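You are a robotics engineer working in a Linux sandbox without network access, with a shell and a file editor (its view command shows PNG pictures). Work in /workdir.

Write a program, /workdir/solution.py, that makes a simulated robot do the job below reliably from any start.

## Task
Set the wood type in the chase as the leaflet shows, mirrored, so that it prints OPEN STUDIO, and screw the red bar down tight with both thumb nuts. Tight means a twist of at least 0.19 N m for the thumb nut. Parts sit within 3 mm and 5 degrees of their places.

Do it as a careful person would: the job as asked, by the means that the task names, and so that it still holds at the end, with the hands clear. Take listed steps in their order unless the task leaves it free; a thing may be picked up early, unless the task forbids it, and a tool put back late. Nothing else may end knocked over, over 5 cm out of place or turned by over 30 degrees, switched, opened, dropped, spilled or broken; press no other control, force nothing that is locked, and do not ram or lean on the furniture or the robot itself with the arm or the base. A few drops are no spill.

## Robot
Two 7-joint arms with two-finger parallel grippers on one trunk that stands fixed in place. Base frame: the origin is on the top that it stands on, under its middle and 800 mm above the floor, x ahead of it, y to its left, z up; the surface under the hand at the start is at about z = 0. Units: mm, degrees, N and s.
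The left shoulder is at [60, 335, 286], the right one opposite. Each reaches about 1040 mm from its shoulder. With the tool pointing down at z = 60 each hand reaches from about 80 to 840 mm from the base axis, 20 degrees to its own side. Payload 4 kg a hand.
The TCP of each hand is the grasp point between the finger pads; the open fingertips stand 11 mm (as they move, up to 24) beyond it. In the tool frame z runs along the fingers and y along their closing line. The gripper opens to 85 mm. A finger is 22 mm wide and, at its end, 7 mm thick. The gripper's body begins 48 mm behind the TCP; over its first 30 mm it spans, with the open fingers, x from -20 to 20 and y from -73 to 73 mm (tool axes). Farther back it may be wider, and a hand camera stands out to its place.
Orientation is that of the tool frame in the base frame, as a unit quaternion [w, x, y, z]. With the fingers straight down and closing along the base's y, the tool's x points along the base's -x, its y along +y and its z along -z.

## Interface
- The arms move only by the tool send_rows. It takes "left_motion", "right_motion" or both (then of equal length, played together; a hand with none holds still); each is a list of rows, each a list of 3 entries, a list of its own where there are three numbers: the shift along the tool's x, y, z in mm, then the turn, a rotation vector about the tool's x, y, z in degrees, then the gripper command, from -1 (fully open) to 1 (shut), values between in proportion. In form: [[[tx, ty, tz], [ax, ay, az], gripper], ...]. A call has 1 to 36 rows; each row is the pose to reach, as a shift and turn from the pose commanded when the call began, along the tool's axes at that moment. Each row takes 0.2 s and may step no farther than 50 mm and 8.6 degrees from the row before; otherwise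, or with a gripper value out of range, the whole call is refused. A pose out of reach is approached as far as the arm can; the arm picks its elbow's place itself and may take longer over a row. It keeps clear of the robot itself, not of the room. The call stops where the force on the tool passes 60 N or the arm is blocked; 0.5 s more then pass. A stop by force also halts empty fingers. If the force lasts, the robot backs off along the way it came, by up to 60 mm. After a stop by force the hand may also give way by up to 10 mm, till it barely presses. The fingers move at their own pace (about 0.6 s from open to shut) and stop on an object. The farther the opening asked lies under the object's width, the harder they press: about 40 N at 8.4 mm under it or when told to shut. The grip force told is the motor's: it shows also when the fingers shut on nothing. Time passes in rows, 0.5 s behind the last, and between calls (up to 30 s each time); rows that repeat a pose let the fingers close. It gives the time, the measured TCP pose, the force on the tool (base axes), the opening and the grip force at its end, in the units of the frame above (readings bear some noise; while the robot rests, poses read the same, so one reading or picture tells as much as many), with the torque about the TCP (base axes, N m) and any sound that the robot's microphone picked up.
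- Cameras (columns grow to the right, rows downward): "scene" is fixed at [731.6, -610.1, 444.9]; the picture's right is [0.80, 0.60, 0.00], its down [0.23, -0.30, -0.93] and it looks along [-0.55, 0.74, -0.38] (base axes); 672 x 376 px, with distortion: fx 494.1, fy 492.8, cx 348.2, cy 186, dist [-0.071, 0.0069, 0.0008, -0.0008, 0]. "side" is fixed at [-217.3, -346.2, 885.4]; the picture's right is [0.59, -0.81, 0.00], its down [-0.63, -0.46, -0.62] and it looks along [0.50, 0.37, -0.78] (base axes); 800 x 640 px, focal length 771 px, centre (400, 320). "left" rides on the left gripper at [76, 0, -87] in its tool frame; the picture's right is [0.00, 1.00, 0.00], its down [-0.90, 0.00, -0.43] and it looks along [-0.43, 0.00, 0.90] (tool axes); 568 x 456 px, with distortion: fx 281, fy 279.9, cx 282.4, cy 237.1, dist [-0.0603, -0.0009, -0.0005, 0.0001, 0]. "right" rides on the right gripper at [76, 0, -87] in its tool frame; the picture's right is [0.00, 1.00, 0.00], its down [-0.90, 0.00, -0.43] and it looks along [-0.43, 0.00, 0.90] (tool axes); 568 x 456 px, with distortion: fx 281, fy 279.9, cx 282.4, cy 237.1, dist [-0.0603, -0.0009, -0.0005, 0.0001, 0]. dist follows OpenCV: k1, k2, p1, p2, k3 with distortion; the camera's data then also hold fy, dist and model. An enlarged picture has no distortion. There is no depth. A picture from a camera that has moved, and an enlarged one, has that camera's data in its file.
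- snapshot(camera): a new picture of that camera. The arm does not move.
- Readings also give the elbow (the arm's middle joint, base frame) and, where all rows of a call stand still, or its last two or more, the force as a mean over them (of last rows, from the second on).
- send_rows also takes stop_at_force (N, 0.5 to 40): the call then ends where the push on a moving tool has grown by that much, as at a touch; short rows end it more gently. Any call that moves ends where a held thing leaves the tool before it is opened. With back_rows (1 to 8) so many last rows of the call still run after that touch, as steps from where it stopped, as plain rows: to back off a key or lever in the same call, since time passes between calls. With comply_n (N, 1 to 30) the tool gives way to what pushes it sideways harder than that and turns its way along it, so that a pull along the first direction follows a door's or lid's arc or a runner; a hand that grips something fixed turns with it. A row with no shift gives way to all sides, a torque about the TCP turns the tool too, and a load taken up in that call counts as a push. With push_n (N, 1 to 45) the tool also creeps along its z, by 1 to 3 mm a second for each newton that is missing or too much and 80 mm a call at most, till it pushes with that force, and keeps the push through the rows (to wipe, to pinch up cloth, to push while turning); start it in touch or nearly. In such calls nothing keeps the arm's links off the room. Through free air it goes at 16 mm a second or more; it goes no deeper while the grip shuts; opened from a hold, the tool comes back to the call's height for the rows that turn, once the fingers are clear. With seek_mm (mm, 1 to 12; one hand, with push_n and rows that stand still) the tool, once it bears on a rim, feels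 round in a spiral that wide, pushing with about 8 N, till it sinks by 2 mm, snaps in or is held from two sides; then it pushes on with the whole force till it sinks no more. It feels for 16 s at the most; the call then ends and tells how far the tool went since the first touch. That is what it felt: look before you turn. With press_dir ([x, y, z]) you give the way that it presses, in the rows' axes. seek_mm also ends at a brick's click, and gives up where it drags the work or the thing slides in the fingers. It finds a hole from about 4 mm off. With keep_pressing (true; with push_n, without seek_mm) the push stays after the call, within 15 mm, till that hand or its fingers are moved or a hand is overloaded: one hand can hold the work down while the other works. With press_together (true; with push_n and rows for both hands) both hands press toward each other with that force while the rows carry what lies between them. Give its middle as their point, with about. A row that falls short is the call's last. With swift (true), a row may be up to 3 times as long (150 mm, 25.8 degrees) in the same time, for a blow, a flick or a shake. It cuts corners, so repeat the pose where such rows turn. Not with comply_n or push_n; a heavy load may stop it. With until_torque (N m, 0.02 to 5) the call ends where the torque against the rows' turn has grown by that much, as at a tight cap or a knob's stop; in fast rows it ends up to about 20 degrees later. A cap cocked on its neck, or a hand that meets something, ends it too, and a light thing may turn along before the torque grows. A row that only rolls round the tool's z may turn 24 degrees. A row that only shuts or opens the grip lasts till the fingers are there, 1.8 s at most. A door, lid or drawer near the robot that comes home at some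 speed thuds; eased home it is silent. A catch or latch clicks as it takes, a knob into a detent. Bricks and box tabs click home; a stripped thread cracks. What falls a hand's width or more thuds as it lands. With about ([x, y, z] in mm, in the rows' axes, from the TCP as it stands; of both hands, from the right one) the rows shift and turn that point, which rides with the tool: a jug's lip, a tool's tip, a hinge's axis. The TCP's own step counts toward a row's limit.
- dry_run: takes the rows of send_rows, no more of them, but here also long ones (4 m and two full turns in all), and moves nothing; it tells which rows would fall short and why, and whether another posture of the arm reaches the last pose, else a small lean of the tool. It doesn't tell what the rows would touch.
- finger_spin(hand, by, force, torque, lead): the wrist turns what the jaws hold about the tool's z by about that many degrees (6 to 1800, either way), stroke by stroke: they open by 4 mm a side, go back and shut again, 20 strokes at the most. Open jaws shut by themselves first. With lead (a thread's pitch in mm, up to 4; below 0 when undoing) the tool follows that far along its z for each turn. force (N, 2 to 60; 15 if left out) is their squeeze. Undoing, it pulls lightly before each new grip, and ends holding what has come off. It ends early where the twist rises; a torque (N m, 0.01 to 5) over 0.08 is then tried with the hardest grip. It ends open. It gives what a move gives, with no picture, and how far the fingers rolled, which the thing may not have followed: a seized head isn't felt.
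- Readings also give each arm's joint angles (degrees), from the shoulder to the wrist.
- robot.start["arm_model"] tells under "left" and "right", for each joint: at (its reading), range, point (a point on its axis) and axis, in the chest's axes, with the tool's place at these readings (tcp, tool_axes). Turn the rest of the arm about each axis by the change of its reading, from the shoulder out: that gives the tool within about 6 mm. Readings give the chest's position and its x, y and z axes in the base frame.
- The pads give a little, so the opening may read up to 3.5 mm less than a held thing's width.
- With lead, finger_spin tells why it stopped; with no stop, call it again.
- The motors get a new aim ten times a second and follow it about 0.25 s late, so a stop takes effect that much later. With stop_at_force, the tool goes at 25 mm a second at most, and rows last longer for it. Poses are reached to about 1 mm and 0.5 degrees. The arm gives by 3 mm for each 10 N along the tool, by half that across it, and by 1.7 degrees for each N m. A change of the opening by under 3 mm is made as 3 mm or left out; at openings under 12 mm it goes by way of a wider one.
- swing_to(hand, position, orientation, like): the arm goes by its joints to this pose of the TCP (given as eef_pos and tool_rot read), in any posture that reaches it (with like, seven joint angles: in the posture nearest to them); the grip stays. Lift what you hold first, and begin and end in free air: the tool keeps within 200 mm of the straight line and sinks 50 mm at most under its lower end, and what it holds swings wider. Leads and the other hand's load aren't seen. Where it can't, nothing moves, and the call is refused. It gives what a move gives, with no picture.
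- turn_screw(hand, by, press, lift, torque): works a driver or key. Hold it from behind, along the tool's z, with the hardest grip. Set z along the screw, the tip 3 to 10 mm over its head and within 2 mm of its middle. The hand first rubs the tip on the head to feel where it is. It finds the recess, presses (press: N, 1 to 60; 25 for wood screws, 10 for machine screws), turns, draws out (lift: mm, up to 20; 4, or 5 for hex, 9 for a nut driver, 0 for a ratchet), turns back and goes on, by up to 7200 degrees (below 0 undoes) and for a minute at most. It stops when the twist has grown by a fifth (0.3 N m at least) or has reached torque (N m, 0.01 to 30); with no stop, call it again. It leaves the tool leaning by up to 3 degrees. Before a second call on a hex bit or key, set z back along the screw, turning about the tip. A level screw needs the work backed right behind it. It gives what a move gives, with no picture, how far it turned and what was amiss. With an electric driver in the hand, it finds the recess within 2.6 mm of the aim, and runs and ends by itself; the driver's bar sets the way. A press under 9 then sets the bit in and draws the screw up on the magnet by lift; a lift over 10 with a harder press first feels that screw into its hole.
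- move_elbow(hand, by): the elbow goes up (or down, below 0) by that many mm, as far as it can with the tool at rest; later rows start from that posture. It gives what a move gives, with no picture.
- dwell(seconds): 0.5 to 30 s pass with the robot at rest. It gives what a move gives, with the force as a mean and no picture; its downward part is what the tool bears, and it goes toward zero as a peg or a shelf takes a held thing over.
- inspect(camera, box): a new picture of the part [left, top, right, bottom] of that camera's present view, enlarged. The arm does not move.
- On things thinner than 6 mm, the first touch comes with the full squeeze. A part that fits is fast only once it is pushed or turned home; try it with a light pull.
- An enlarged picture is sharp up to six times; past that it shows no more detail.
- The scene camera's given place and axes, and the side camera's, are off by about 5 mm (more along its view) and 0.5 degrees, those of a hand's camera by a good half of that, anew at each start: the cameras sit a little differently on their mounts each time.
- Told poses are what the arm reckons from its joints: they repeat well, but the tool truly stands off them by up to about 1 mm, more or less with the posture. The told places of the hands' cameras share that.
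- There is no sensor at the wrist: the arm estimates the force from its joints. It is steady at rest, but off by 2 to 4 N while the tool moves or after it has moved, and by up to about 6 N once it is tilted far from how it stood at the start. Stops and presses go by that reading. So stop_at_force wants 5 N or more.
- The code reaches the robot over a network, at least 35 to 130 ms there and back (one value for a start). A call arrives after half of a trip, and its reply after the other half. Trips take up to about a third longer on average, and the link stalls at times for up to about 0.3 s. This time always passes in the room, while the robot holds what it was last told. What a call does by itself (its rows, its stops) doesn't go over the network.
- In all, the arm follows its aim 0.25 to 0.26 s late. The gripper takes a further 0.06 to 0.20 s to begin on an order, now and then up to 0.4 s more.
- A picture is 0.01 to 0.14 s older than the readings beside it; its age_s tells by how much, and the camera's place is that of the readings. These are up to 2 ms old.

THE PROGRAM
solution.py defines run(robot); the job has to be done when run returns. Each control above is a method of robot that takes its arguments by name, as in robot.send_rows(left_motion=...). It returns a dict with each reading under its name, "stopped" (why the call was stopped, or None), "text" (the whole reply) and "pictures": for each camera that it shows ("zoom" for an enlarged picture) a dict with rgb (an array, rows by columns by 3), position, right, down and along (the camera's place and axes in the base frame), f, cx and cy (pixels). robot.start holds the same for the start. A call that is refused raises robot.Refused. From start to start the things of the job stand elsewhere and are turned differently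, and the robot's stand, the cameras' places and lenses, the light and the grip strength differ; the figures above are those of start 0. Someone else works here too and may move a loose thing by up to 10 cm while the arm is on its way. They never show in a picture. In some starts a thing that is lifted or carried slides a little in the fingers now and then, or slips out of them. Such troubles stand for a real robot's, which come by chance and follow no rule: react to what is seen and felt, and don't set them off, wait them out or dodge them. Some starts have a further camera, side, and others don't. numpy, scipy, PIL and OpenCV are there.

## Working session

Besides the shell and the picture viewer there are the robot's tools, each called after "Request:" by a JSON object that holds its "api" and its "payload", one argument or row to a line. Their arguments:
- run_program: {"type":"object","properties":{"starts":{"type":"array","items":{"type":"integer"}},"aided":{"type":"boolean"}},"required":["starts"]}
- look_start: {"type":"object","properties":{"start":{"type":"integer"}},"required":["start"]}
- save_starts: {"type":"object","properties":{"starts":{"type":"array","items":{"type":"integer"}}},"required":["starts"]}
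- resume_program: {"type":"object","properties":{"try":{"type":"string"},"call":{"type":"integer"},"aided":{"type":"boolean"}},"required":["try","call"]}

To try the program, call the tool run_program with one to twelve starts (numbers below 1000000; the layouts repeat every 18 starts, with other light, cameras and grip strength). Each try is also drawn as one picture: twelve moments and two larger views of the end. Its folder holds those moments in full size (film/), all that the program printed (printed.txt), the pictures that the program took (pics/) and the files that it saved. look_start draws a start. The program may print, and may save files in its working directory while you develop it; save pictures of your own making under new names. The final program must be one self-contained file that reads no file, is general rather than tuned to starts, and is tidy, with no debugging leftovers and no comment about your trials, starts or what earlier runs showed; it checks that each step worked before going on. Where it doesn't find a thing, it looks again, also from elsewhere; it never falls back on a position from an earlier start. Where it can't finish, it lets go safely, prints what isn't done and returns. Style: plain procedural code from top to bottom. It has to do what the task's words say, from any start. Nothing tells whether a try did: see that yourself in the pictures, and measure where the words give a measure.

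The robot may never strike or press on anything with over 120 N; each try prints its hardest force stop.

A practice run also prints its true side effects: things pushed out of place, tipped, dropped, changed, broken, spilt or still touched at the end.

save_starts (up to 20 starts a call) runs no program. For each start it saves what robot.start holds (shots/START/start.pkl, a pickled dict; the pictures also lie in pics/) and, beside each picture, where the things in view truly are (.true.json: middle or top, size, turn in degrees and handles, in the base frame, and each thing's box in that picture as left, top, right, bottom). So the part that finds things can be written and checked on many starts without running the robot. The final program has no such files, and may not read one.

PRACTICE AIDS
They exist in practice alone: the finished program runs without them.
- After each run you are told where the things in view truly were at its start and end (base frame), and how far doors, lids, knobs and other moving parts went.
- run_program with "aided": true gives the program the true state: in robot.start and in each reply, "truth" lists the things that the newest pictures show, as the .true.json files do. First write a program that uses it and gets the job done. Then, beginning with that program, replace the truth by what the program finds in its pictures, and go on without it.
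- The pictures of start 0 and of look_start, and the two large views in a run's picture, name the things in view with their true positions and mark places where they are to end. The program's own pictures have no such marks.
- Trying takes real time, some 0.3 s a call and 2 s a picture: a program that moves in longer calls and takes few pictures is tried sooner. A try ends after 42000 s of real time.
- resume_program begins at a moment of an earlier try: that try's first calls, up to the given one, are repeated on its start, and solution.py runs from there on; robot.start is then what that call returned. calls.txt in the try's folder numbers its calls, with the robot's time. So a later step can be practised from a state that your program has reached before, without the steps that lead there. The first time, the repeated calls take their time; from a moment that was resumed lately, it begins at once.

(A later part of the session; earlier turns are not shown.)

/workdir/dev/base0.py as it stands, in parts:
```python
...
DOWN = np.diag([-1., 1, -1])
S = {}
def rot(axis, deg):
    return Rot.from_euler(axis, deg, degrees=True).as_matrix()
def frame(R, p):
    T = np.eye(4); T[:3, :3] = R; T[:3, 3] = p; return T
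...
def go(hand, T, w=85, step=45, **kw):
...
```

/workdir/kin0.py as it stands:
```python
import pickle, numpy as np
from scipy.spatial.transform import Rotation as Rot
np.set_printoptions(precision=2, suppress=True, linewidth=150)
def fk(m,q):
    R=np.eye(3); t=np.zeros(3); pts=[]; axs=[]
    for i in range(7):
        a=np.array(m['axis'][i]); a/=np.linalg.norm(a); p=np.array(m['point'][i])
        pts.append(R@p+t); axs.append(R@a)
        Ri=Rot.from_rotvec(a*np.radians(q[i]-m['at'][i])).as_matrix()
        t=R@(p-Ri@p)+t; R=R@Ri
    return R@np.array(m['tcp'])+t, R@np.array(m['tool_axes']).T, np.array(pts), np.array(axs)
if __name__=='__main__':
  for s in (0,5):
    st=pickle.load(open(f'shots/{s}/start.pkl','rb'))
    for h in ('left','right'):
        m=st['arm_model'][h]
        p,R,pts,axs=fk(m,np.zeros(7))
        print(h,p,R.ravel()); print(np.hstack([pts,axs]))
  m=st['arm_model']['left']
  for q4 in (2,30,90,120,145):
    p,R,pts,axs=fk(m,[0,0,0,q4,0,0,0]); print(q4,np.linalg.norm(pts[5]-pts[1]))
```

View /workdir/tmp/m.png

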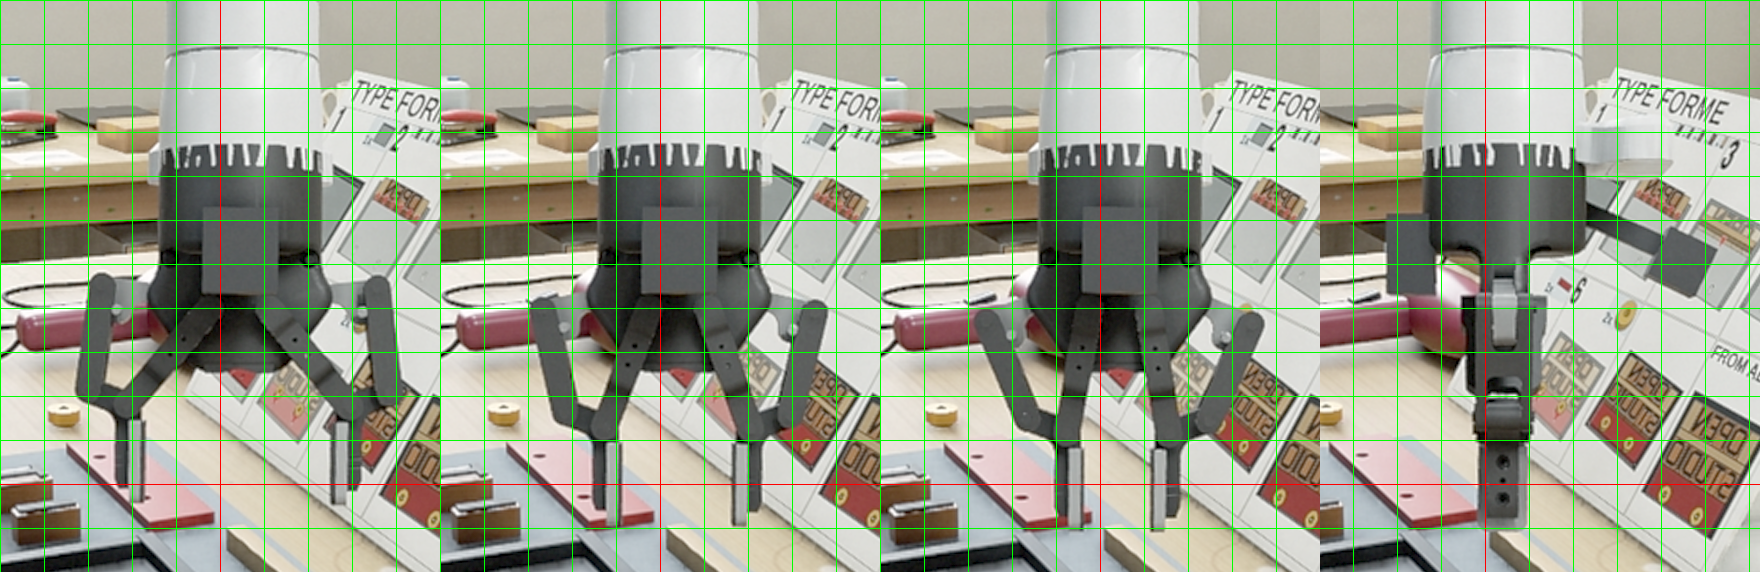

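View /workdir/tmp/m2.png

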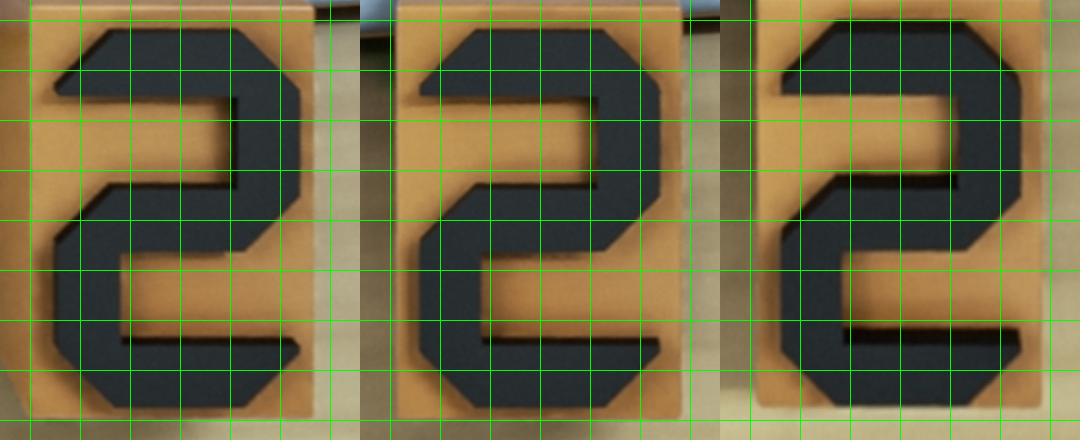

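```bash
cd /workdir
cat dev/base0.py > solution.py; cat >> solution.py <<'E'
def say(tag):
    r = S['r']; print(tag, 't%.1f' % r['time'], r['right_eef_pos'], 'F', r['right_force'], 'M', r['right_moment'], 'gap', r['right_finger_gap'], r['right_grip_force'], (r['stopped'] or '')[:150], [l for l in r['text'].splitlines() if not l.startswith(('left', 'right_', 'time', 'chest', 'right joints', 'stopped'))])
def at(x, y, z, w, yaw=-90, n=1, **kw):
    for _ in range(n): go('right', frame(rot('z', yaw) @ DOWN, [x, y, z]), w, **kw)
def run(robot):
    S['robot'] = robot; S['r'] = robot.start
    for h in ('left', 'right'): S['r'] = robot.move_elbow(hand=h, by=300)
    go('left', frame(rot('z', 80) @ DOWN, [330, 420, 330]))
    at(417, 212, 200, 60); at(417, 212, 60, 60, n=2); say('over bar')
    at(417, 212, 15 + 21.8, 60, n=2); say('at bar')
    at(417, 212, 15 + 21.8, 30); say('grip')
    at(417, 212, 90, 30); at(417, 212, 90, 30); say('lifted'); robot.snapshot(camera='right')
    at(250, 0, 90, 30); say('a'); at(250, 0, 66, 30); say('b'); at(250, 0, 66, 30); say('c'); at(250, 0, 66, 30); say('d'); robot.snapshot(camera='right')
    at(250, 0, 12 + 23.5 + 21.8, 30, step=2, stop_at_force=6); say('down'); robot.snapshot(camera='right')
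    at(250, 0, 12 + 23.5 + 21.8, 52); say('open'); robot.snapshot(camera='right')
    at(250, 0, 120, 52); robot.snapshot(camera='right')
    at(331, -123, 100, 42); at(331, -123, 60, 42, n=2); at(331, -123, 14 + 23.2, 42); at(331, -123, 14 + 23.2, 15); say('nut')
    at(331, -123, 100, 15); at(239, -44, 100, 15); at(239, -44, 67, 15, n=3); say('over stud'); robot.snapshot(camera='right')
    at(239, -44, 52, 15, step=1.5, stop_at_force=6); say('on stud'); robot.snapshot(camera='right')
    for i in range(4):
        S['r'] = robot.finger_spin(hand='right', by=1080, force=15, torque=0.26, lead=1.25); say('spin'); robot.snapshot(camera='right')
    at(239, -44, 120, 50); robot.snapshot(camera='right')
E
```

```text
(no output)
```

Request:
{"api": "run_program", "payload": {
  "starts": [9]
}}

```text
start 9: the program ran to its end; ended at 81 s after 56 calls; force stops 0; side effects: none; picture: runs/008_start9/film.png
truly, at the start (base frame, mm): blank spacer middle [474.0, -287.0, 14.0], turned -100.0 degrees; letter o block middle [278.0, 214.0, 21.0], turned -5.0 degrees; letter p block middle [426.0, -132.0, 21.0], turned -108.0 degrees; letter e block middle [215.0, 152.0, 21.0], turned 180.0 degrees; letter n block middle [391.0, -225.0, 21.0], turned 158.0 degrees; blank spacer middle [149.0, -318.0, 8.0], turned -142.0 degrees; letter s block middle [258.0, -184.0, 21.0], turned -96.0 degrees; letter t block middle [351.0, 293.0, 21.0], turned 70.0 degrees; letter u block middle [391.0, -288.0, 21.0], turned -17.0 degrees; letter d block middle [162.0, -196.0, 12.0], turned -79.0 degrees; letter i block middle [352.0, 162.0, 21.0], turned -96.0 degrees; letter o block middle [247.0, 274.0, 21.0], turned -90.0 degrees; spacing strip middle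 [435.0, 0.0, 17.0], turned -90.0 degrees; red foot bar middle [417.0, 212.0, 14.0], turned -90.0 degrees; thumb nut middle [476.0, 286.0, 9.0], turned -105.0 degrees; thumb nut middle [331.0, -123.0, 16.0], turned -90.0 degrees
truly, at the end (base frame, mm): blank spacer middle [474.0, -287.0, 14.0], turned -100.0 degrees; letter o block middle [278.0, 214.0, 21.0], turned -5.0 degrees; letter p block middle [426.0, -132.0, 21.0], turned -108.0 degrees; letter e block middle [215.0, 152.0, 21.0], turned 180.0 degrees; letter n block middle [391.0, -225.0, 21.0], turned 158.0 degrees; blank spacer middle [149.0, -318.0, 8.0], turned -142.0 degrees; letter s block middle [258.0, -184.0, 21.0], turned -96.0 degrees; letter t block middle [351.0, 293.0, 21.0], turned 70.0 degrees; letter u block middle [391.0, -288.0, 21.0], turned -17.0 degrees; letter d block middle [162.0, -196.0, 12.0], turned -79.0 degrees; letter i block middle [352.0, 162.0, 21.0], turned -96.0 degrees; letter o block middle [247.0, 274.0, 21.0], turned -90.0 degrees; spacing strip middle [435.0, 0.0, 17.0], turned -90.0 degrees; red foot bar middle [417.0, 212.0, 14.0], turned -90.0 degrees; thumb nut middle [476.0, 286.0, 9.0], turned -105.0 degrees; thumb nut middle [284.0, -26.0, 19.0], turned -140.0 degrees
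1 at its end (1 is at the shoulder); short by 10.0 mm and 2.0 degrees)']
b t18.5 [388.3, -23.1, 217.9] F [0.8, -1.6, 0.7] M [0.44, 0.24, 0.0] gap 29.9 0.1  ['right hand out of reach, approached as far as the arm can: row 1 (row 1: joint 1 at its end (1 is at the shoulder); short by 32.0 mm and 4.0 degrees)']
c t19.3 [381.8, -22.9, 210.2] F [0.4, -2.7, -0.3] M [0.43, 0.14, 0.01] gap 29.9 0.0  ['right hand out of reach, approached as far as the arm can: row 1 (row 1: joint 1 at its end (1 is at the shoulder); short by 31.0 mm and 4.0 degrees)']
d t20.2 [376.4, -23.5, 203.9] F [0.6, -2.8, 1.3] M [0.39, 0.18, 0.04] gap 29.9 0.1  ['right hand out of reach, approached as far as the arm can: row 1 (row 1: joint 1 at its end (1 is at the shoulder); short by 31.0 mm and 4.0 degrees)']
down t30.5 [354.7, -21.6, 172.9] F [-0.2, -0.7, -1.2] M [0.1, 0.11, -0.1] gap 29.9 0.0  ['right hand out of reach, approached as far as the arm can: row 6 (row 6: joint 1 at its end (1 is at the shoulder); short by 4.0 mm and 1.0 degrees)']
open t31.5 [352.5, -21.5, 171.6] F [0.4, -0.7, -2.5] M [0.14, 0.19, 0.01] gap 51.8 0.1  ['right hand out of reach, approached as far as the arm can: row 1 (row 1: joint 1 at its end (1 is at the shoulder); short by 37.0 mm and 4.0 degrees)']
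nut t37.6 [331.7, -123.0, 37.4] F [-0.6, -0.3, 0.5] M [0.03, -0.05, 0.02] gap 25.9 28.8  []
over stud t42.6 [280.1, -80.0, 100.3] F [-1.0, -0.4, -1.6] M [0.2, -0.24, -0.08] gap 25.9 29.3  ['right hand out of reach, approached as far as the arm can: row 1 (row 1: joint 1 at its end (1 is at the shoulder); short by 32.0 mm and 0.0 degrees)']
on stud t50.5 [278.7, -75.7, 93.1] F [1.0, -1.3, -1.5] M [0.32, 0.37, -0.01] gap 25.9 28.5  ['right hand out of reach, approached as far as the arm can: row 4 (row 4: joint 1 at its end (1 is at the shoulder); short by 4.0 mm and 0.0 degrees)']
spin t73.1 [280.1, -77.2, 91.7] F [-0.8, -0.5, -0.4] M [-0.04, 0.01, -0.07] gap 0.0 23.8 the grip shut on nothing ['fingers rolled: 130.0', 'strokes: 2']
spin t75.3 [280.1, -77.2, 91.7] F [-0.6, -0.5, -0.3] M [-0.05, 0.04, -0.05] gap 0.0 24.3 the jaws are shut, and hold nothing ['fingers rolled: 0.0', 'strokes: 0']
spin t77.5 [280.1, -77.2, 91.7] F [-0.7, -0.4, -0.2] M [-0.06, 0.05, -0.07] gap 0.0 24.5 the jaws are shut, and hold nothing ['fingers rolled: 0.0', 'strokes: 0']
spin t79.8 [280.1, -77.2, 91.7] F [-0.7, -0.5, -0.3] M [-0.05, 0.03, -0.06] gap 0.0 24.4 the jaws are shut, and hold nothing ['fingers rolled: 0.0', 'strokes: 0']
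```

```bash
cd /workdir; head -6 runs/008_start9/printed.txt | cut -c1-330; python3 -c "
import pickle
for s in range(18):
    st=pickle.load(open(f'shots/{s}/start.pkl','rb')); print(s,[round(a) for a in st['left_joint angles']],[round(a) for a in st['right_joint angles']])
"
```

```text
over bar t11.9 [413.1, -28.2, 247.9] F [-1.8, -2.6, -0.4] M [0.36, -0.34, -0.08] gap 60.1 0.1  ['right hand out of reach, approached as far as the arm can: row 1 (row 1: joint 1 at its end (1 is at the shoulder); short by 43.0 mm and 5.0 degrees)']
at bar t13.6 [414.1, -27.7, 247.1] F [-1.1, -2.0, -0.2] M [0.34, -0.15, -0.14] gap 60.1 0.1  ['right hand out of reach, approached as far as the arm can: row 1 (row 1: joint 1 at its end (1 is at the shoulder); short by 39.0 mm and 4.0 degrees)']
grip t14.9 [415.3, -26.8, 247.0] F [-2.0, -1.8, -0.2] M [0.31, -0.2, -0.18] gap 30.2 0.1  ['right hand out of reach, approached as far as the arm can: row 1 (row 1: joint 1 at its end (1 is at the shoulder); short by 39.0 mm and 4.0 degrees)']
lifted t16.5 [416.7, -25.5, 246.0] F [-2.2, -0.4, -0.1] M [0.11, -0.4, -0.13] gap 29.9 0.1  ['right hand out of reach, approached as far as the arm can: row 1 (row 1: joint 1 at its end (1 is at the shoulder); short by 40.0 mm and 5.0 degrees)']
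a t17.5 [396.1, -23.3, 227.1] F [-1.3, -1.5, -0.3] M [0.33, -0.15, -0.07] gap 30.2 0.1  ['right hand out of reach, approached as far as the arm can: row 1 (row 1: joint 1 at its end (1 is at the shoulder); short by 10.0 mm and 2.0 degrees)']
b t18.5 [388.3, -23.1, 217.9] F [0.8, -1.6, 0.7] M [0.44, 0.24, 0.0] gap 29.9 0.1  ['right hand out of reach, approached as far as the arm can: row 1 (row 1: joint 1 at its end (1 is at the shoulder); short by 32.0 mm and 4.0 degrees)']
0 [-2, 18, -36, 91, 11, 74, 145] [-30, 22, -71, 90, 21, 82, 137]
1 [-13, 26, -38, 89, 17, 71, 151] [-30, 33, -70, 86, 31, 83, 140]
2 [16, 23, -25, 77, 10, 82, 140] [-40, 31, -78, 83, 30, 90, 144]
3 [-19, 33, -54, 88, 27, 73, 141] [-41, 42, -85, 96, 42, 82, 131]
4 [36, 47, -10, 39, 7, 94, 138] [-2, 15, 35, 91, -9, 76, -141]
5 [17, 37, -26, 60, 15, 87, 141] [40, 27, 76, 86, -26, 87, -144]
6 [5, 23, -34, 88, 14, 72, 139] [-38, 29, -75, 81, 28, 91, 145]
7 [0, 17, -34, 85, 10, 81, 145] [-26, 31, -61, 87, 27, 79, 143]
8 [4, 40, -46, 69, 28, 81, 133] [-29, 31, -63, 89, 28, 77, 143]
9 [18, 36, -24, 59, 14, 87, 142] [112, -39, 75, 100, 38, 91, 140]
10 [-1, 22, -43, 82, 15, 82, 138] [118, -43, 79, 103, 42, 88, 135]
11 [28, 27, -11, 80, 5, 73, 140] [-40, 37, -78, 95, 37, 79, 137]
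12 [-5, 13, -31, 95, 7, 73, 152] [-7, 20, -44, 88, 14, 78, 142]
13 [-17, 20, -53, 94, 16, 75, 141] [-36, 21, -71, 100, 21, 74, 140]
14 [1, 24, -42, 86, 16, 76, 136] [-46, 37, -87, 91, 37, 88, 138]
15 [-52, 36, -91, 92, 36, 88, 141] [37, 15, -7, 81, 2, 84, 136]
16 [33, 46, -15, 34, 11, 100, 138] [6, 20, 42, 93, -14, 72, -141]
17 [1, 14, -28, 90, 7, 78, 150] [-1, 21, -39, 90, 13, 74, 141]
```

```bash
cd /workdir
cat > dev/k1.py <<'E'
import pickle, numpy as np, sys
sys.path.insert(0,'.'); sys.path.insert(0,'dev')
from kin0 import fk
from base0 import *
np.set_printoptions(precision=0,suppress=True,linewidth=150)
m=pickle.load(open('shots/7/start.pkl','rb'))['arm_model']['right']
def follow(q,T,W=np.ones(7)):
    q=np.array(q,float); p0,R0,_,_=fk(m,q); v=Rot.from_matrix(T[:3,:3]@R0.T).as_rotvec(); p1=T[:3,3]-[0,0,285.8]
    for s in np.r_[np.linspace(0,1,15)[1:],1,1]:
        p,R,pts,ax=fk(m,q); e=np.r_[(p0+(p1-p0)*s-p)/300,Rot.from_matrix(Rot.from_rotvec(v*s).as_matrix()@R0@R.T).as_rotvec()]
        J=np.r_[np.cross(ax,p-pts).T/300,ax.T]*W
        q+=np.degrees(W*(J.T@np.linalg.solve(J@J.T+1e-4*np.eye(6),e)))
    return q
seq=[(frame(rot('z',-45)@DOWN,[290,50,200]),[57,24,-2,96,1,60,76]),(frame(rot('z',-180)@DOWN,[290,50,200]),[80,26,30,97,-15,61,-44]),(frame(rot('z',-260)@DOWN,[290,50,200]),[92,30,50,97,-26,65,-114]),None,
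(frame(rot('z',-180)@DOWN,[300,0,300]),[80,16,34,92,-9,75,-45]),
(frame(rot('z', -180) @ DOWN, [300, -150, 300]),[73,-1,36,108,0,72,-36]),
(frame(rot('z', -150) @ DOWN, [200, -130, 100]),[77,15,27,140,-16,27,-7]),
(frame(rot('z', -90) @ DOWN, [150, -100, 100]),[75,15,8,139,-5,26,27]),
(frame(rot('z', -120) @ DOWN, [250, -200, 70]),[45,20,13,144,-14,16,41]),
(frame(rot('y', 20) @ rot('z', -120) @ DOWN, [190, -280, 70]),[21,25,12,144,-15,33,65]),
(frame(rot('y', 35) @ rot('z', -120) @ DOWN, [150, -300, 70]),[15,34,12,140,-12,43,69]),
(frame(rot('x', 30) @ rot('z', -150) @ DOWN, [320, -300, 70]),[-24,31,2,136,-49,38,102]),
(frame(rot('x', -30) @ rot('z', -150) @ DOWN, [320, -300, 70]),[73,43,55,132,-13,34,18]),
(frame(rot('z', -150) @ DOWN, [320, -300, 150]),[53,10,54,134,-13,41,41]),
(frame(rot('z', -90) @ DOWN, [290, 50, 150]),[77,30,27,101,-16,53,47])]
for a,b in zip(seq,seq[1:]):
    if a and b: print(np.array(b[1]), follow(a[1],b[0])-b[1])
E
python3 dev/k1.py
```

```text
[ 80  26  30  97 -15  61 -44] [-1. -0. -0.  0.  1. -0. -1.]
[  92   30   50   97  -26   65 -114] [ 0.  0.  1.  0.  0. -0.  0.]
[ 73  -1  36 108   0  72 -36] [ 2. -0.  3.  1.  1. -0. -1.]
[ 77  15  27 140 -16  27  -7] [-2.  0. -2.  0.  2. -0. -1.]
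[ 75  15   8 139  -5  26  27] [ 2. -0.  2.  0. -1.  0.  1.]
[ 45  20  13 144 -14  16  41] [-1. -0. -1.  0. -1.  1.  1.]
[ 21  25  12 144 -15  33  65] [-2. -0. -2. -0.  1. -0. -2.]
[ 15  34  12 140 -12  43  69] [ 1. -0.  1.  0. -1. -0.  0.]
[-24  31   2 136 -49  38 102] [-1.  0. -0. -0. -0. -0.  0.]
[ 73  43  55 132 -13  34  18] [-2. -1. -4. -0.  6. -1. -6.]
[ 53  10  54 134 -13  41  41] [ 1.  1.  1. -1. -1.  0.  1.]
[ 77  30  27 101 -16  53  47] [ 0. -0. -0.  0. -0. -0. -0.]
```

```bash
cd /workdir; mkdir -p src; cat > src/10_geometry.py <<'E'
# ---------------------------------------------------------------- geometry

def turn(axis, degrees):
    return cv2.Rodrigues(np.radians(degrees) * np.asarray(axis, float))[0]


def turn_vector(R):
    return Rotation.from_matrix(R).as_rotvec(degrees=True)


def frame(R=np.eye(3), p=(0, 0, 0)):
    T = np.eye(4)
    T[:3, :3], T[:3, 3] = R, p
    return T


def shift(x=0, y=0, z=0):
    return frame(p=(x, y, z))


def twist(x):
    """The pose of a shift (mm) and a rotation vector (degrees)."""
    return frame(turn(x[3:6], 1), x[:3])


def inverse(T):
    return frame(T[:3, :3].T, -T[:3, :3].T @ T[:3, 3])


def apply(T, points):
    return np.asarray(points, float) @ T[:3, :3].T + T[:3, 3]


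def apart(A, B):
    """The distance (mm) and the angle (degrees) between two poses."""
    return norm(A[:3, 3] - B[:3, 3]), norm(turn_vector(A[:3, :3].T @ B[:3, :3]))


def heading(T):
    return np.degrees(np.arctan2(T[1, 0] - T[0, 1], T[0, 0] + T[1, 1]))


def slope(direction):
    """The angle of a unit vector from straight up."""
    return np.degrees(np.arccos(np.clip(direction[2], -1, 1)))


def corners(low, high):
    return np.array(list(product(*zip(low, high))), float)


def box_distance(points, low, high):
    """The signed distance of points from a box."""
    out = np.maximum(low - points, points - high)
    return norm(np.maximum(out, 0), axis=-1) + np.minimum(out.max(-1), 0)


def box_surface(low, high, step):
    axes = [np.linspace(a, b, int((b - a) / step) + 2) for a, b in zip(low, high)]
    grid = np.stack(np.meshgrid(*axes), -1).reshape(-1, 3)
    return grid[((grid == low) | (grid == high)).any(1)]


E
cat > src/20_arm.py <<'E'
# ---------------------------------------------------------------- arm model

def chain(job, hand, angles):
    """The tool's pose and each joint's place and axis at these joint angles."""
    model = job["robot"].start["arm_model"][hand]
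    T = frame(np.array(job["reading"]["chest axes"]).T, job["reading"]["chest position"])
    places, axes = [], []
    for angle, at, point, axis in zip(angles, model["at"], model["point"], model["axis"]):
        places.append(T[:3, :3] @ point + T[:3, 3])
        axes.append(T[:3, :3] @ axis)
        R = turn(axis, angle - at)
        T = T @ frame(R, point - R @ point)
    return T @ frame(np.array(model["tool_axes"]).T, model["tcp"]), np.array(places), np.array(axes)


def track(job, hand, angles, goal, rounds=2):
    """The joint angles that reach a near pose with the least motion, as the arm's controller does; or None."""
    angles = np.array(angles, float)
    for _ in range(rounds):
        T, places, axes = chain(job, hand, angles)
        error = np.r_[(goal[:3, 3] - T[:3, 3]) / 300, cv2.Rodrigues(goal[:3, :3] @ T[:3, :3].T)[0][:, 0]]
        J = np.r_[np.cross(axes, T[:3, 3] - places).T / 300, axes.T]
        angles += np.degrees(J.T @ np.linalg.solve(J @ J.T + 1e-4 * np.eye(6), error))
    return angles if norm(error) < 0.03 else None


def comfortable(angles, spare=0):
    """Whether the elbow is up and all joints are clear of their ends."""
    return (angles is not None and (np.abs(angles) <= JOINT_LIMITS - spare * np.array([1, 0, 1, 0.1, 1, 0.5, 1])).all()
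            and angles[1] > -5 and angles[3] > 14 + spare / 2)


def posture(job, hand, goal):
    """The joint angles that reach a pose with the elbow on top, or None."""
    upright, places, axes = chain(job, hand, np.zeros(7))
    upper, fore, wrist = np.diff([places[1, 2], places[3, 2], places[5, 2], upright[2, 3]])
    reach = apply(goal, (0, 0, -wrist)) - places[1]
    span = norm(reach)
    if not upper - fore < span < upper + fore:
        return None
    azimuth = np.degrees(np.arctan2(reach[1], reach[0]))
    lean = slope(reach / span) - np.degrees(np.arccos((upper ** 2 + span ** 2 - fore ** 2) / (2 * upper * span)))
    bend = np.degrees(np.arccos((span ** 2 - upper ** 2 - fore ** 2) / (2 * upper * fore)))
    rest = (turn(Z, azimuth) @ turn(Y, lean + bend)).T @ goal[:3, :3] @ upright[:3, :3].T
    swivel = (np.degrees(np.arctan2(rest[1, 2], rest[0, 2])) + 90) % 180 - 90
    rest = turn(Z, -swivel) @ rest
    angles = np.array([azimuth, lean, 0, bend, swivel, np.degrees(np.arctan2(rest[0, 2], rest[2, 2])),
                       np.degrees(np.arctan2(rest[1, 0], rest[1, 1]))])
    angles[::2] *= np.sign(axes[::2, 2])
    angles = track(job, hand, angles, goal, 4)
    return angles if comfortable(angles, 12) else None


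def tool_pose(job, hand):
    w, x, y, z = job["reading"][hand + "_tool_rot"]
    return frame(Rotation.from_quat([x, y, z, w]).as_matrix(), job["reading"][hand + "_eef_pos"])


def joint_angles(job, hand):
    return np.array(job["reading"][hand + "_joint angles"])


def finger_gap(job, hand):
    return job["reading"][hand + "_finger_gap"]


def finger_tip(opening):
    """How far the fingertips stand beyond the TCP: they swing on links 57.5 mm long."""
    return np.sqrt(57.5 ** 2 - (opening / 2 - 5.7) ** 2) - 33


def hand_boxes(opening):
    """The hand as boxes (low and high corner) in the tool frame. The two pads come first."""
    tip, y = finger_tip(opening), opening / 2
    finger = [((-11, y, tip - 38), (11, y + 7.5, tip)), ((-7.5, y, tip - 38), (7.5, y + 13.5, tip - 6)),
              ((-14, y - 4, tip - 60), (14, y + 31, tip - 38))]
    boxes = []
    for low, high in finger:
        boxes += [(low, high), ((low[0], -high[1], low[2]), (high[0], -low[1], high[2]))]
    boxes += [((-20, -62 - y / 4, -96), (20, 62 + y / 4, -46)), ((-47, -42, -150), (38, 42, -82)),
              ((38, -24, -125), (98, 24, -82)), ((35, -46, -170), (79, 46, -136)), ((-44, -44, -350), (44, 44, -150))]
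    return np.array(boxes, float)


E
cat > dev/mv.py <<'E'
def line(start, goal, step=45, swing=8, long_way=False):
    vector = turn_vector(start[:3, :3].T @ goal[:3, :3])
    if long_way:
        vector *= 1 - 360 / max(norm(vector), 1e-6)
    count = int(max(norm(goal[:3, 3] - start[:3, 3]) / step, norm(vector) / swing)) + 1
    return [frame(start[:3, :3] @ turn(vector, k / count), start[:3, 3] + (goal[:3, 3] - start[:3, 3]) * k / count) for k in range(1, count + 1)]
def send(job, hand, poses, opening, **options):
    for first in range(0, len(poses), 36):
        here = inverse(tool_pose(job, hand))
        rows = [[(here @ T)[:3, 3], turn_vector((here @ T)[:3, :3]), float(np.clip(1 - opening / 42.5, -1, 1))] for T in poses[first:first + 36]]
        job["reading"] = job["robot"].send_rows(**{hand + "_motion": rows}, **options)
        if job["reading"]["stopped"]: break
    return job["reading"]["stopped"]
def swing(job, hand, goal):
    x, y, z, w = Rotation.from_matrix(goal[:3, :3]).as_quat()
    job["reading"] = job["robot"].swing_to(hand=hand, position=goal[:3, 3], orientation=[w, x, y, z], like=posture(job, hand, goal))
def go(job, hand, goal, opening=85, **kw):
    step = kw.pop('step', 45)
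    for long_way in (False, True):
        poses = line(tool_pose(job, hand), goal, step, long_way=long_way); q = joint_angles(job, hand)
        for T in poses:
            q = track(job, hand, q, T)
            if not comfortable(q): break
        else:
            return send(job, hand, poses, opening, **kw)
    print('swing', hand, np.round(goal[:3, 3]), joint_angles(job, hand)); swing(job, hand, goal)
def say(job, tag, h='right'):
    r = job['reading']; print(tag, 't%.1f' % r['time'], r[h + '_eef_pos'], 'F', r[h + '_force'], 'gap', r[h + '_finger_gap'], r[h + '_grip_force'], (r['stopped'] or '')[:150], [l[:200] for l in r['text'].splitlines() if not l.startswith(('left_', 'right_', 'time', 'chest', 'right joints', 'left joints', 'stopped'))])
E
cat > src/00_head.py <<'E'
"""Sets OPEN STUDIO in wood type, mirrored, in the chase and screws the red bar down. Units: mm, degrees, N."""
from itertools import product

import cv2
import numpy as np
from numpy.linalg import norm
from scipy.spatial.transform import Rotation

X, Y, Z = np.eye(3)

# The robot.
HANDS = ("right", "left")
SIDE = {"right": -1, "left": 1}
DOWN = np.diag([-1.0, 1.0, -1.0])
JOINT_LIMITS = np.array([160, 110, 75, 144, 130, 112, 165])


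E
cat > dev/t_bar.py <<'E'
def run(robot):
    job = dict(robot=robot, reading=robot.start)
    def at(x, y, z, w, yaw=-90, n=1, **kw):
        for _ in range(n): go(job, 'right', frame(turn(Z, yaw) @ DOWN, [x, y, z]), w, **kw)
    go(job, 'left', frame(turn(Z, 90) @ DOWN, [380, 480, 350])); say(job, 'left', 'left')
    go(job, 'right', frame(turn(Z, -90) @ DOWN, [380, -250, 350])); say(job, 'right'); print(joint_angles(job, 'left'), joint_angles(job, 'right'))
    at(417, 212, 100, 60); at(417, 212, 60, 60, n=2); say(job, 'over bar')
    at(417, 212, 15 + 21.8, 60, n=2); say(job, 'at bar')
    at(417, 212, 15 + 21.8, 30); say(job, 'grip')
    at(417, 212, 90, 30); at(417, 212, 90, 30); say(job, 'lifted'); robot.snapshot(camera='right')
    at(250, 0, 90, 30); say(job, 'a')
    for i in range(3): at(250, 0, 66, 30); say(job, 'b')
    robot.snapshot(camera='right')
    at(250, 0, 12 + 23.5 + 21.8, 30, step=2, stop_at_force=6); say(job, 'down'); robot.snapshot(camera='right')
    at(250, 0, 12 + 23.5 + 21.8, 52); say(job, 'open'); robot.snapshot(camera='right')
    at(250, 0, 120, 52); robot.snapshot(camera='right')
    at(331, -123, 100, 42); at(331, -123, 60, 42, n=2); at(331, -123, 14 + 23.2, 42); at(331, -123, 14 + 23.2, 15); say(job, 'nut')
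    at(331, -123, 100, 15); at(239, -44, 100, 15); at(239, -44, 67, 15, n=3); say(job, 'over stud'); robot.snapshot(camera='right')
    at(239, -44, 52, 15, step=1.5, stop_at_force=6); say(job, 'on stud'); robot.snapshot(camera='right')
    for i in range(3):
        job['reading'] = robot.finger_spin(hand='right', by=1080, force=15, torque=0.26, lead=1.25); say(job, 'spin'); robot.snapshot(camera='right')
    at(239, -44, 120, 50); robot.snapshot(camera='right')
E
cat src/00_head.py src/10_geometry.py src/20_arm.py dev/mv.py dev/t_bar.py > solution.py
```

```text
(no output)
```

Request:
{"api": "run_program", "payload": {
  "starts": [9]
}}

```text
start 9: the program ran to its end; ended at 223 s after 43 calls; force stops 0; side effects: none; picture: runs/009_start9/film.png
truly, at the start (base frame, mm): blank spacer middle [474.0, -287.0, 14.0], turned -100.0 degrees; letter o block middle [278.0, 214.0, 21.0], turned -5.0 degrees; letter p block middle [426.0, -132.0, 21.0], turned -108.0 degrees; letter e block middle [215.0, 152.0, 21.0], turned 180.0 degrees; letter n block middle [391.0, -225.0, 21.0], turned 158.0 degrees; blank spacer middle [149.0, -318.0, 8.0], turned -142.0 degrees; letter s block middle [258.0, -184.0, 21.0], turned -96.0 degrees; letter t block middle [351.0, 293.0, 21.0], turned 70.0 degrees; letter u block middle [391.0, -288.0, 21.0], turned -17.0 degrees; letter d block middle [162.0, -196.0, 12.0], turned -79.0 degrees; letter i block middle [352.0, 162.0, 21.0], turned -96.0 degrees; letter o block middle [247.0, 274.0, 21.0], turned -90.0 degrees; spacing strip middle [435.0, 0.0, 17.0], turned -90.0 degrees; red foot bar middle [417.0, 212.0, 14.0], turned -90.0 degrees; thumb nut middle [476.0, 286.0, 9.0], turned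 -105.0 degrees; thumb nut middle [331.0, -123.0, 16.0], turned -90.0 degrees
truly, at the end (base frame, mm): blank spacer middle [474.0, -287.0, 14.0], turned -100.0 degrees; letter o block middle [278.0, 214.0, 21.0], turned -5.0 degrees; letter p block middle [426.0, -132.0, 21.0], turned -108.0 degrees; letter e block middle [215.0, 152.0, 21.0], turned 180.0 degrees; letter n block middle [391.0, -225.0, 21.0], turned 158.0 degrees; blank spacer middle [149.0, -318.0, 8.0], turned -142.0 degrees; letter s block middle [258.0, -184.0, 21.0], turned -96.0 degrees; letter t block middle [351.0, 293.0, 21.0], turned 70.0 degrees; letter u block middle [391.0, -288.0, 21.0], turned -17.0 degrees; letter d block middle [162.0, -196.0, 12.0], turned -79.0 degrees; letter i block middle [352.0, 162.0, 21.0], turned -96.0 degrees; letter o block middle [247.0, 274.0, 21.0], turned -90.0 degrees; spacing strip middle [435.0, 0.0, 17.0], turned -90.0 degrees; red foot bar middle [250.0, -1.0, 16.0], turned -90.0 degrees; thumb nut middle [476.0, 286.0, 9.0], turned -105.0 degrees; thumb nut middle [240.0, -44.0, 27.0], turned -99.0 degrees
left t3.8 [380.9, 478.7, 349.9] F [-0.3, -1.7, -1.8] gap 85.3 0.0  []
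swing right [ 380. -250.  350.] [112.  -39.3  75.  100.2  37.8  91.3 140. ]
right t8.9 [380.0, -249.8, 349.9] F [-1.5, -0.9, 2.0] gap 85.3 0.0  []
[-23.1   5.8   2.4  92.4  -0.4  81.9 115.8] [13.7  2.7 -0.1 95.9  0.  81.6 76.1]
over bar t15.4 [417.4, 210.7, 59.8] F [-0.1, 0.6, -0.5] gap 60.1 0.1  []
at bar t18.0 [417.4, 212.4, 36.4] F [-2.3, -0.7, 1.1] gap 60.1 0.1  []
grip t19.3 [416.6, 211.7, 36.9] F [-1.5, -1.7, 0.4] gap 46.1 29.8  []
lifted t21.1 [416.3, 212.9, 91.0] F [-1.3, -2.5, -1.8] gap 46.1 29.8  []
a t23.4 [249.2, 1.1, 88.8] F [-0.2, -0.2, -1.6] gap 46.1 29.7  []
b t24.1 [249.8, 0.2, 66.4] F [-1.8, -0.9, -0.4] gap 46.1 29.5  []
b t24.9 [249.9, 0.1, 65.5] F [-1.8, -1.5, -0.6] gap 46.1 29.4  []
b t25.8 [249.8, -0.5, 66.4] F [-1.4, -0.8, -1.5] gap 46.1 30.3  []
down t27.5 [250.2, 0.0, 57.3] F [-0.2, -1.2, -1.7] gap 46.1 29.1  []
open t28.9 [250.2, 0.1, 57.4] F [-0.6, -1.7, -0.9] gap 52.6 0.0  []
nut t35.4 [330.5, -123.1, 36.8] F [-0.5, -1.2, 0.2] gap 25.9 29.8  []
over stud t40.5 [239.3, -43.9, 66.7] F [-0.5, -0.3, -1.8] gap 25.9 29.6  []
on stud t43.2 [239.5, -43.7, 56.3] F [-0.1, -1.2, -0.1] gap 25.9 29.6 stopped in row 10 (right hand): the force on the tool changed by as much as was asked; the commanded pose now lies on the row's line, as far along as  []
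spin t107.2 [239.9, -44.0, 53.3] F [-0.2, -1.3, -1.4] gap 38.9 0.0  ['fingers rolled: 970.0', 'strokes: 6']
spin t178.9 [239.8, -44.1, 50.7] F [-0.8, 0.0, -1.8] gap 38.9 0.0  ['fingers rolled: 900.0', 'strokes: 6']
spin t218.1 [239.7, -44.6, 49.5] F [-1.1, -0.5, -0.3] gap 39.2 0.0 the twist at the wrist rose to the torque asked for ['fingers rolled: 310.0', 'strokes: 4']
```

```bash
cd /workdir
python3 -c "
import cv2,numpy as np,glob
fs=sorted(glob.glob('runs/009_start9/pics/*_right.png'))[1:]
print(len(fs))
ims=[cv2.imread(fs[i])[60:400,60:510] for i in (0,1,2,3,5,6,7,10)]
cv2.imwrite('tmp/m.png',np.vstack([np.hstack(ims[:4]),np.hstack(ims[4:])]))
"
```

```text
11
```

View /workdir/tmp/m.png

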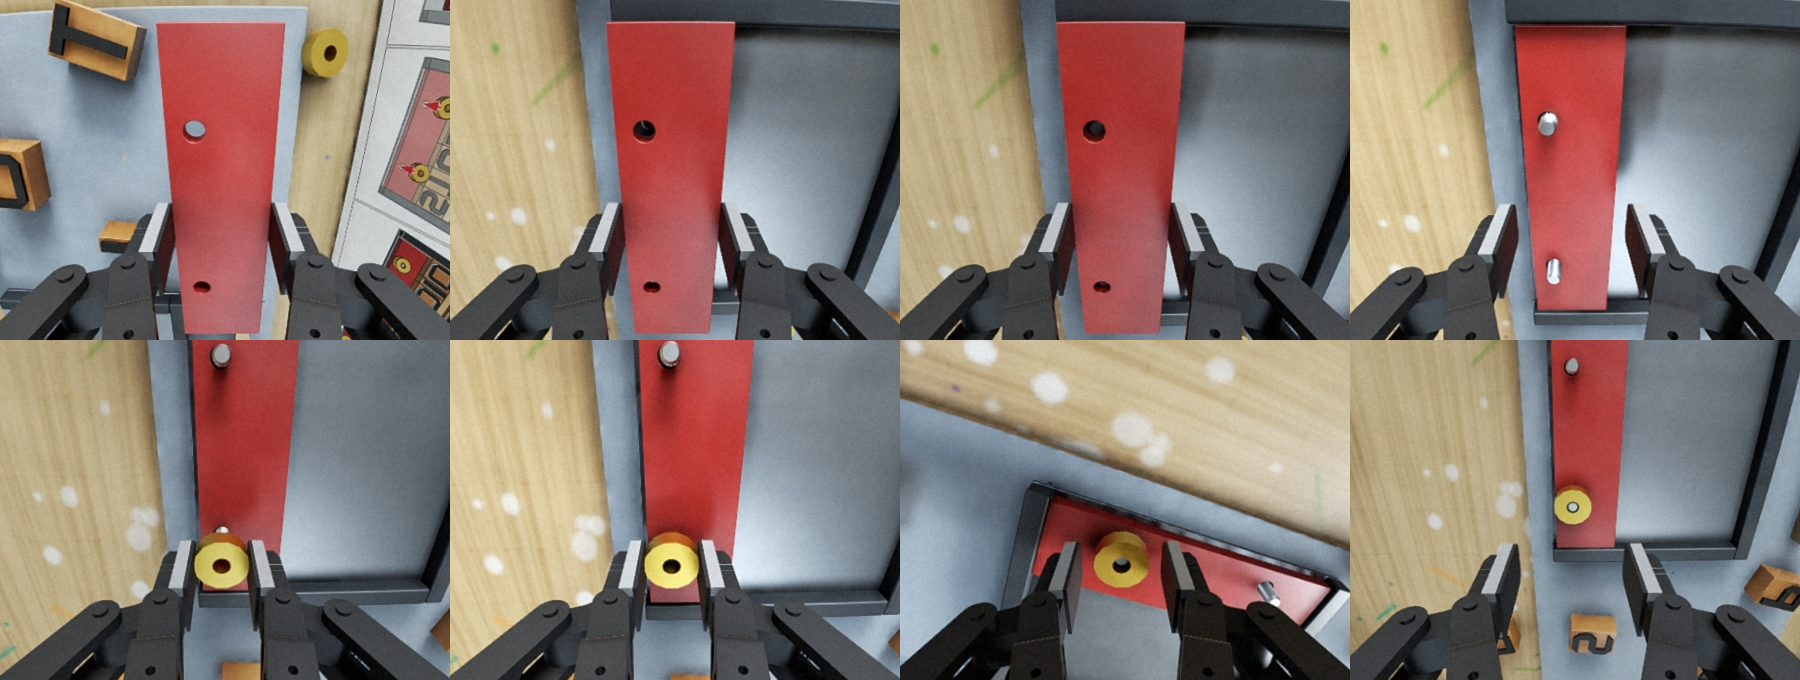

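```bash
cd /workdir; df -h . | tail -1; cat > dev/t_survey.py <<'E'
import pickle
def picture(job, hand, box, tag):
    r = job['robot'].inspect(camera=hand, box=[int(round(b)) for b in box]); job['reading'] = r if hand + '_eef_pos' in r else job['reading']
    job['meta'].append(dict(hand=hand, tool=tool_pose(job, hand), tag=tag, opening=finger_gap(job, hand), q={h: joint_angles(job, h) for h in HANDS}))
def zoom(job, hand, P, k, tag):
    c = job['robot'].start['pictures'][hand]
    p = apply(inverse(tool_pose(job, hand)), P) - [76, 0, -87]; d = p @ [-.43, 0, .903]
    u, v = c['cx'] + c['f'] * p[1] / d, c['cy'] + c['f'] * (p @ [-.903, 0, -.43]) / d; a, b = 284 / k, 228 / k
    u = np.clip(u, a, 568 - a); v = np.clip(v, b, 456 - b)
    picture(job, hand, [u - a, v - b, u + a, v + b], tag)
def rest(job, hand):
    send(job, hand, [tool_pose(job, hand)], 85)
def run(robot):
    job = dict(robot=robot, reading=robot.start, meta=[])
    strip = [t for t in robot.start['truth'] if 'strip' in t['name']][0]['centre']; C = np.array([strip[0] - 138, strip[1], 15])
    home = {h: frame(turn(Z, 90 * SIDE[h]) @ DOWN, [380, 476 * SIDE[h], 350]) for h in HANDS}
    for h in HANDS: send(job, h, line(tool_pose(job, h), shift(0, 0, 350 - tool_pose(job, h)[2, 3]) @ tool_pose(job, h)), 85)
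    for h in sorted(HANDS, key=lambda h: -SIDE[h] * tool_pose(job, h)[1, 3]): go(job, h, home[h])
    for h in ('left', 'right'):
        s = SIDE[h]
        for x, y in ((380, 476), (450, 356), (330, 236), (400, 116), (250, -4), (380, -124)):
            go(job, h, frame(turn(Z, 90 * s) @ DOWN, [x, y * s, 350])); rest(job, h)
            picture(job, h, [0, 0, 568, 456], 'wide')
            for u in (20, 155, 290): picture(job, h, [u, 45, u + 258, 252], 'tile')
        for yaw, tilt in ((40, 0), (110, -15), (180, 10), (250, 0)):
            R = turn(Z, yaw * s) @ turn(Y, tilt) @ DOWN; T = frame(R, C - 270 * R @ np.array([-.15, 0, 1]) - R @ [76, 0, -87])
            if posture(job, h, T) is None: print('no view', h, yaw); continue
            go(job, h, T); rest(job, h); zoom(job, h, C, 1.5, 'chase'); zoom(job, h, C + [-58, 0, 15], 3.3, 'studs')
        go(job, h, frame(turn(Z, 180 * s) @ DOWN, [380, 100 * s, 350])); go(job, h, home[h])
    pickle.dump(job['meta'], open('meta.pkl', 'wb'))
E
cat src/00_head.py src/10_geometry.py src/20_arm.py dev/mv.py dev/t_survey.py > solution.py
```

```text
/dev/vda        252G  1.6G   80G   2% /
```

Request:
{"api": "run_program", "payload": {
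  "starts": [0,4],
  "aided": true
}}

```text
start 0: the program ran to its end; ended at 78 s after 112 calls; force stops 0; side effects: none; picture: runs/010_start0/film.png
truly, at the start (base frame, mm): blank spacer middle [344.0, -52.0, 17.0], turned 133.0 degrees; letter o block middle [140.0, 306.0, 17.0], turned -4.0 degrees; letter p block middle [284.0, -61.0, 21.0], turned 101.0 degrees; letter e block middle [224.0, 261.0, 21.0], turned -63.0 degrees; letter n block middle [378.0, -145.0, 21.0], turned -74.0 degrees; blank spacer middle [173.0, -252.0, 8.0], turned 175.0 degrees; letter s block middle [74.0, -160.0, 12.0], turned 57.0 degrees; letter t block middle [281.0, 310.0, 21.0], turned -90.0 degrees; letter u block middle [400.0, -75.0, 21.0], turned -164.0 degrees; letter d block middle [170.0, -129.0, 21.0], turned -12.0 degrees; letter i block middle [441.0, 298.0, 7.0], turned -142.0 degrees; letter o block middle [217.0, 396.0, 21.0], turned -99.0 degrees; spacing strip middle [385.0, 100.0, 17.0], turned -90.0 degrees; red foot bar middle [367.0, 312.0, 14.0], turned -90.0 degrees; thumb nut middle [291.0, 255.0, 16.0], turned -103.0 degrees; thumb nut middle [319.0, -189.0, 16.0], turned -69.0 degrees
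truly, at the end (base frame, mm): blank spacer middle [344.0, -52.0, 17.0], turned 133.0 degrees; letter o block middle [140.0, 306.0, 17.0], turned -4.0 degrees; letter p block middle [284.0, -61.0, 21.0], turned 101.0 degrees; letter e block middle [224.0, 261.0, 21.0], turned -63.0 degrees; letter n block middle [378.0, -145.0, 21.0], turned -74.0 degrees; blank spacer middle [173.0, -252.0, 8.0], turned 175.0 degrees; letter s block middle [74.0, -160.0, 12.0], turned 57.0 degrees; letter t block middle [281.0, 310.0, 21.0], turned -90.0 degrees; letter u block middle [400.0, -75.0, 21.0], turned -164.0 degrees; letter d block middle [170.0, -129.0, 21.0], turned -12.0 degrees; letter i block middle [441.0, 298.0, 7.0], turned -142.0 degrees; letter o block middle [217.0, 396.0, 21.0], turned -99.0 degrees; spacing strip middle [385.0, 100.0, 17.0], turned -90.0 degrees; red foot bar middle [367.0, 312.0, 14.0], turned -90.0 degrees; thumb nut middle [291.0, 255.0, 16.0], turned -103.0 degrees; thumb nut middle [319.0, -189.0, 16.0], turned -69.0 degrees

start 4: the program ran to its end; ended at 86 s after 112 calls; force stops 0; side effects: none; picture: runs/010_start4/film.png
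truly, at the start (base frame, mm): blank spacer middle [350.0, -251.0, 17.0], turned -89.0 degrees; letter o block middle [209.0, 150.0, 21.0], turned 44.0 degrees; letter p block middle [411.0, -212.0, 21.0], turned -153.0 degrees; letter e block middle [305.0, 224.0, 21.0], turned -94.0 degrees; letter n block middle [475.0, -288.0, 18.0], turned 4.0 degrees; blank spacer middle [194.0, -344.0, 14.0], turned 131.0 degrees; letter s block middle [298.0, -427.0, 12.0], turned -153.0 degrees; letter t block middle [490.0, 213.0, 14.0], turned -9.0 degrees; letter u block middle [407.0, -321.0, 21.0], turned -112.0 degrees; letter d block middle [201.0, -210.0, 20.0], turned -69.0 degrees; letter i block middle [321.0, 179.0, 21.0], turned 89.0 degrees; letter o block middle [215.0, 239.0, 21.0], turned 11.0 degrees; spacing strip middle [435.0, -50.0, 17.0], turned -90.0 degrees; red foot bar middle [417.0, 162.0, 14.0], turned -90.0 degrees; thumb nut middle [320.0, 336.0, 7.0], turned -145.0 degrees; thumb nut middle [333.0, -312.0, 16.0], turned 138.0 degrees
truly, at the end (base frame, mm): blank spacer middle [350.0, -251.0, 17.0], turned -89.0 degrees; letter o block middle [209.0, 150.0, 21.0], turned 44.0 degrees; letter p block middle [411.0, -212.0, 21.0], turned -153.0 degrees; letter e block middle [305.0, 224.0, 21.0], turned -94.0 degrees; letter n block middle [475.0, -288.0, 18.0], turned 4.0 degrees; blank spacer middle [194.0, -344.0, 14.0], turned 131.0 degrees; letter s block middle [298.0, -427.0, 12.0], turned -153.0 degrees; letter t block middle [490.0, 213.0, 14.0], turned -9.0 degrees; letter u block middle [407.0, -321.0, 21.0], turned -112.0 degrees; letter d block middle [201.0, -210.0, 20.0], turned -69.0 degrees; letter i block middle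 [321.0, 179.0, 21.0], turned 89.0 degrees; letter o block middle [215.0, 239.0, 21.0], turned 11.0 degrees; spacing strip middle [435.0, -50.0, 17.0], turned -90.0 degrees; red foot bar middle [417.0, 162.0, 14.0], turned -90.0 degrees; thumb nut middle [320.0, 336.0, 7.0], turned -145.0 degrees; thumb nut middle [333.0, -312.0, 16.0], turned 138.0 degrees
swing left [380. 476. 350.] [ 36.9  49.6  -9.7  22.2   7.7 108.4 139. ]
```

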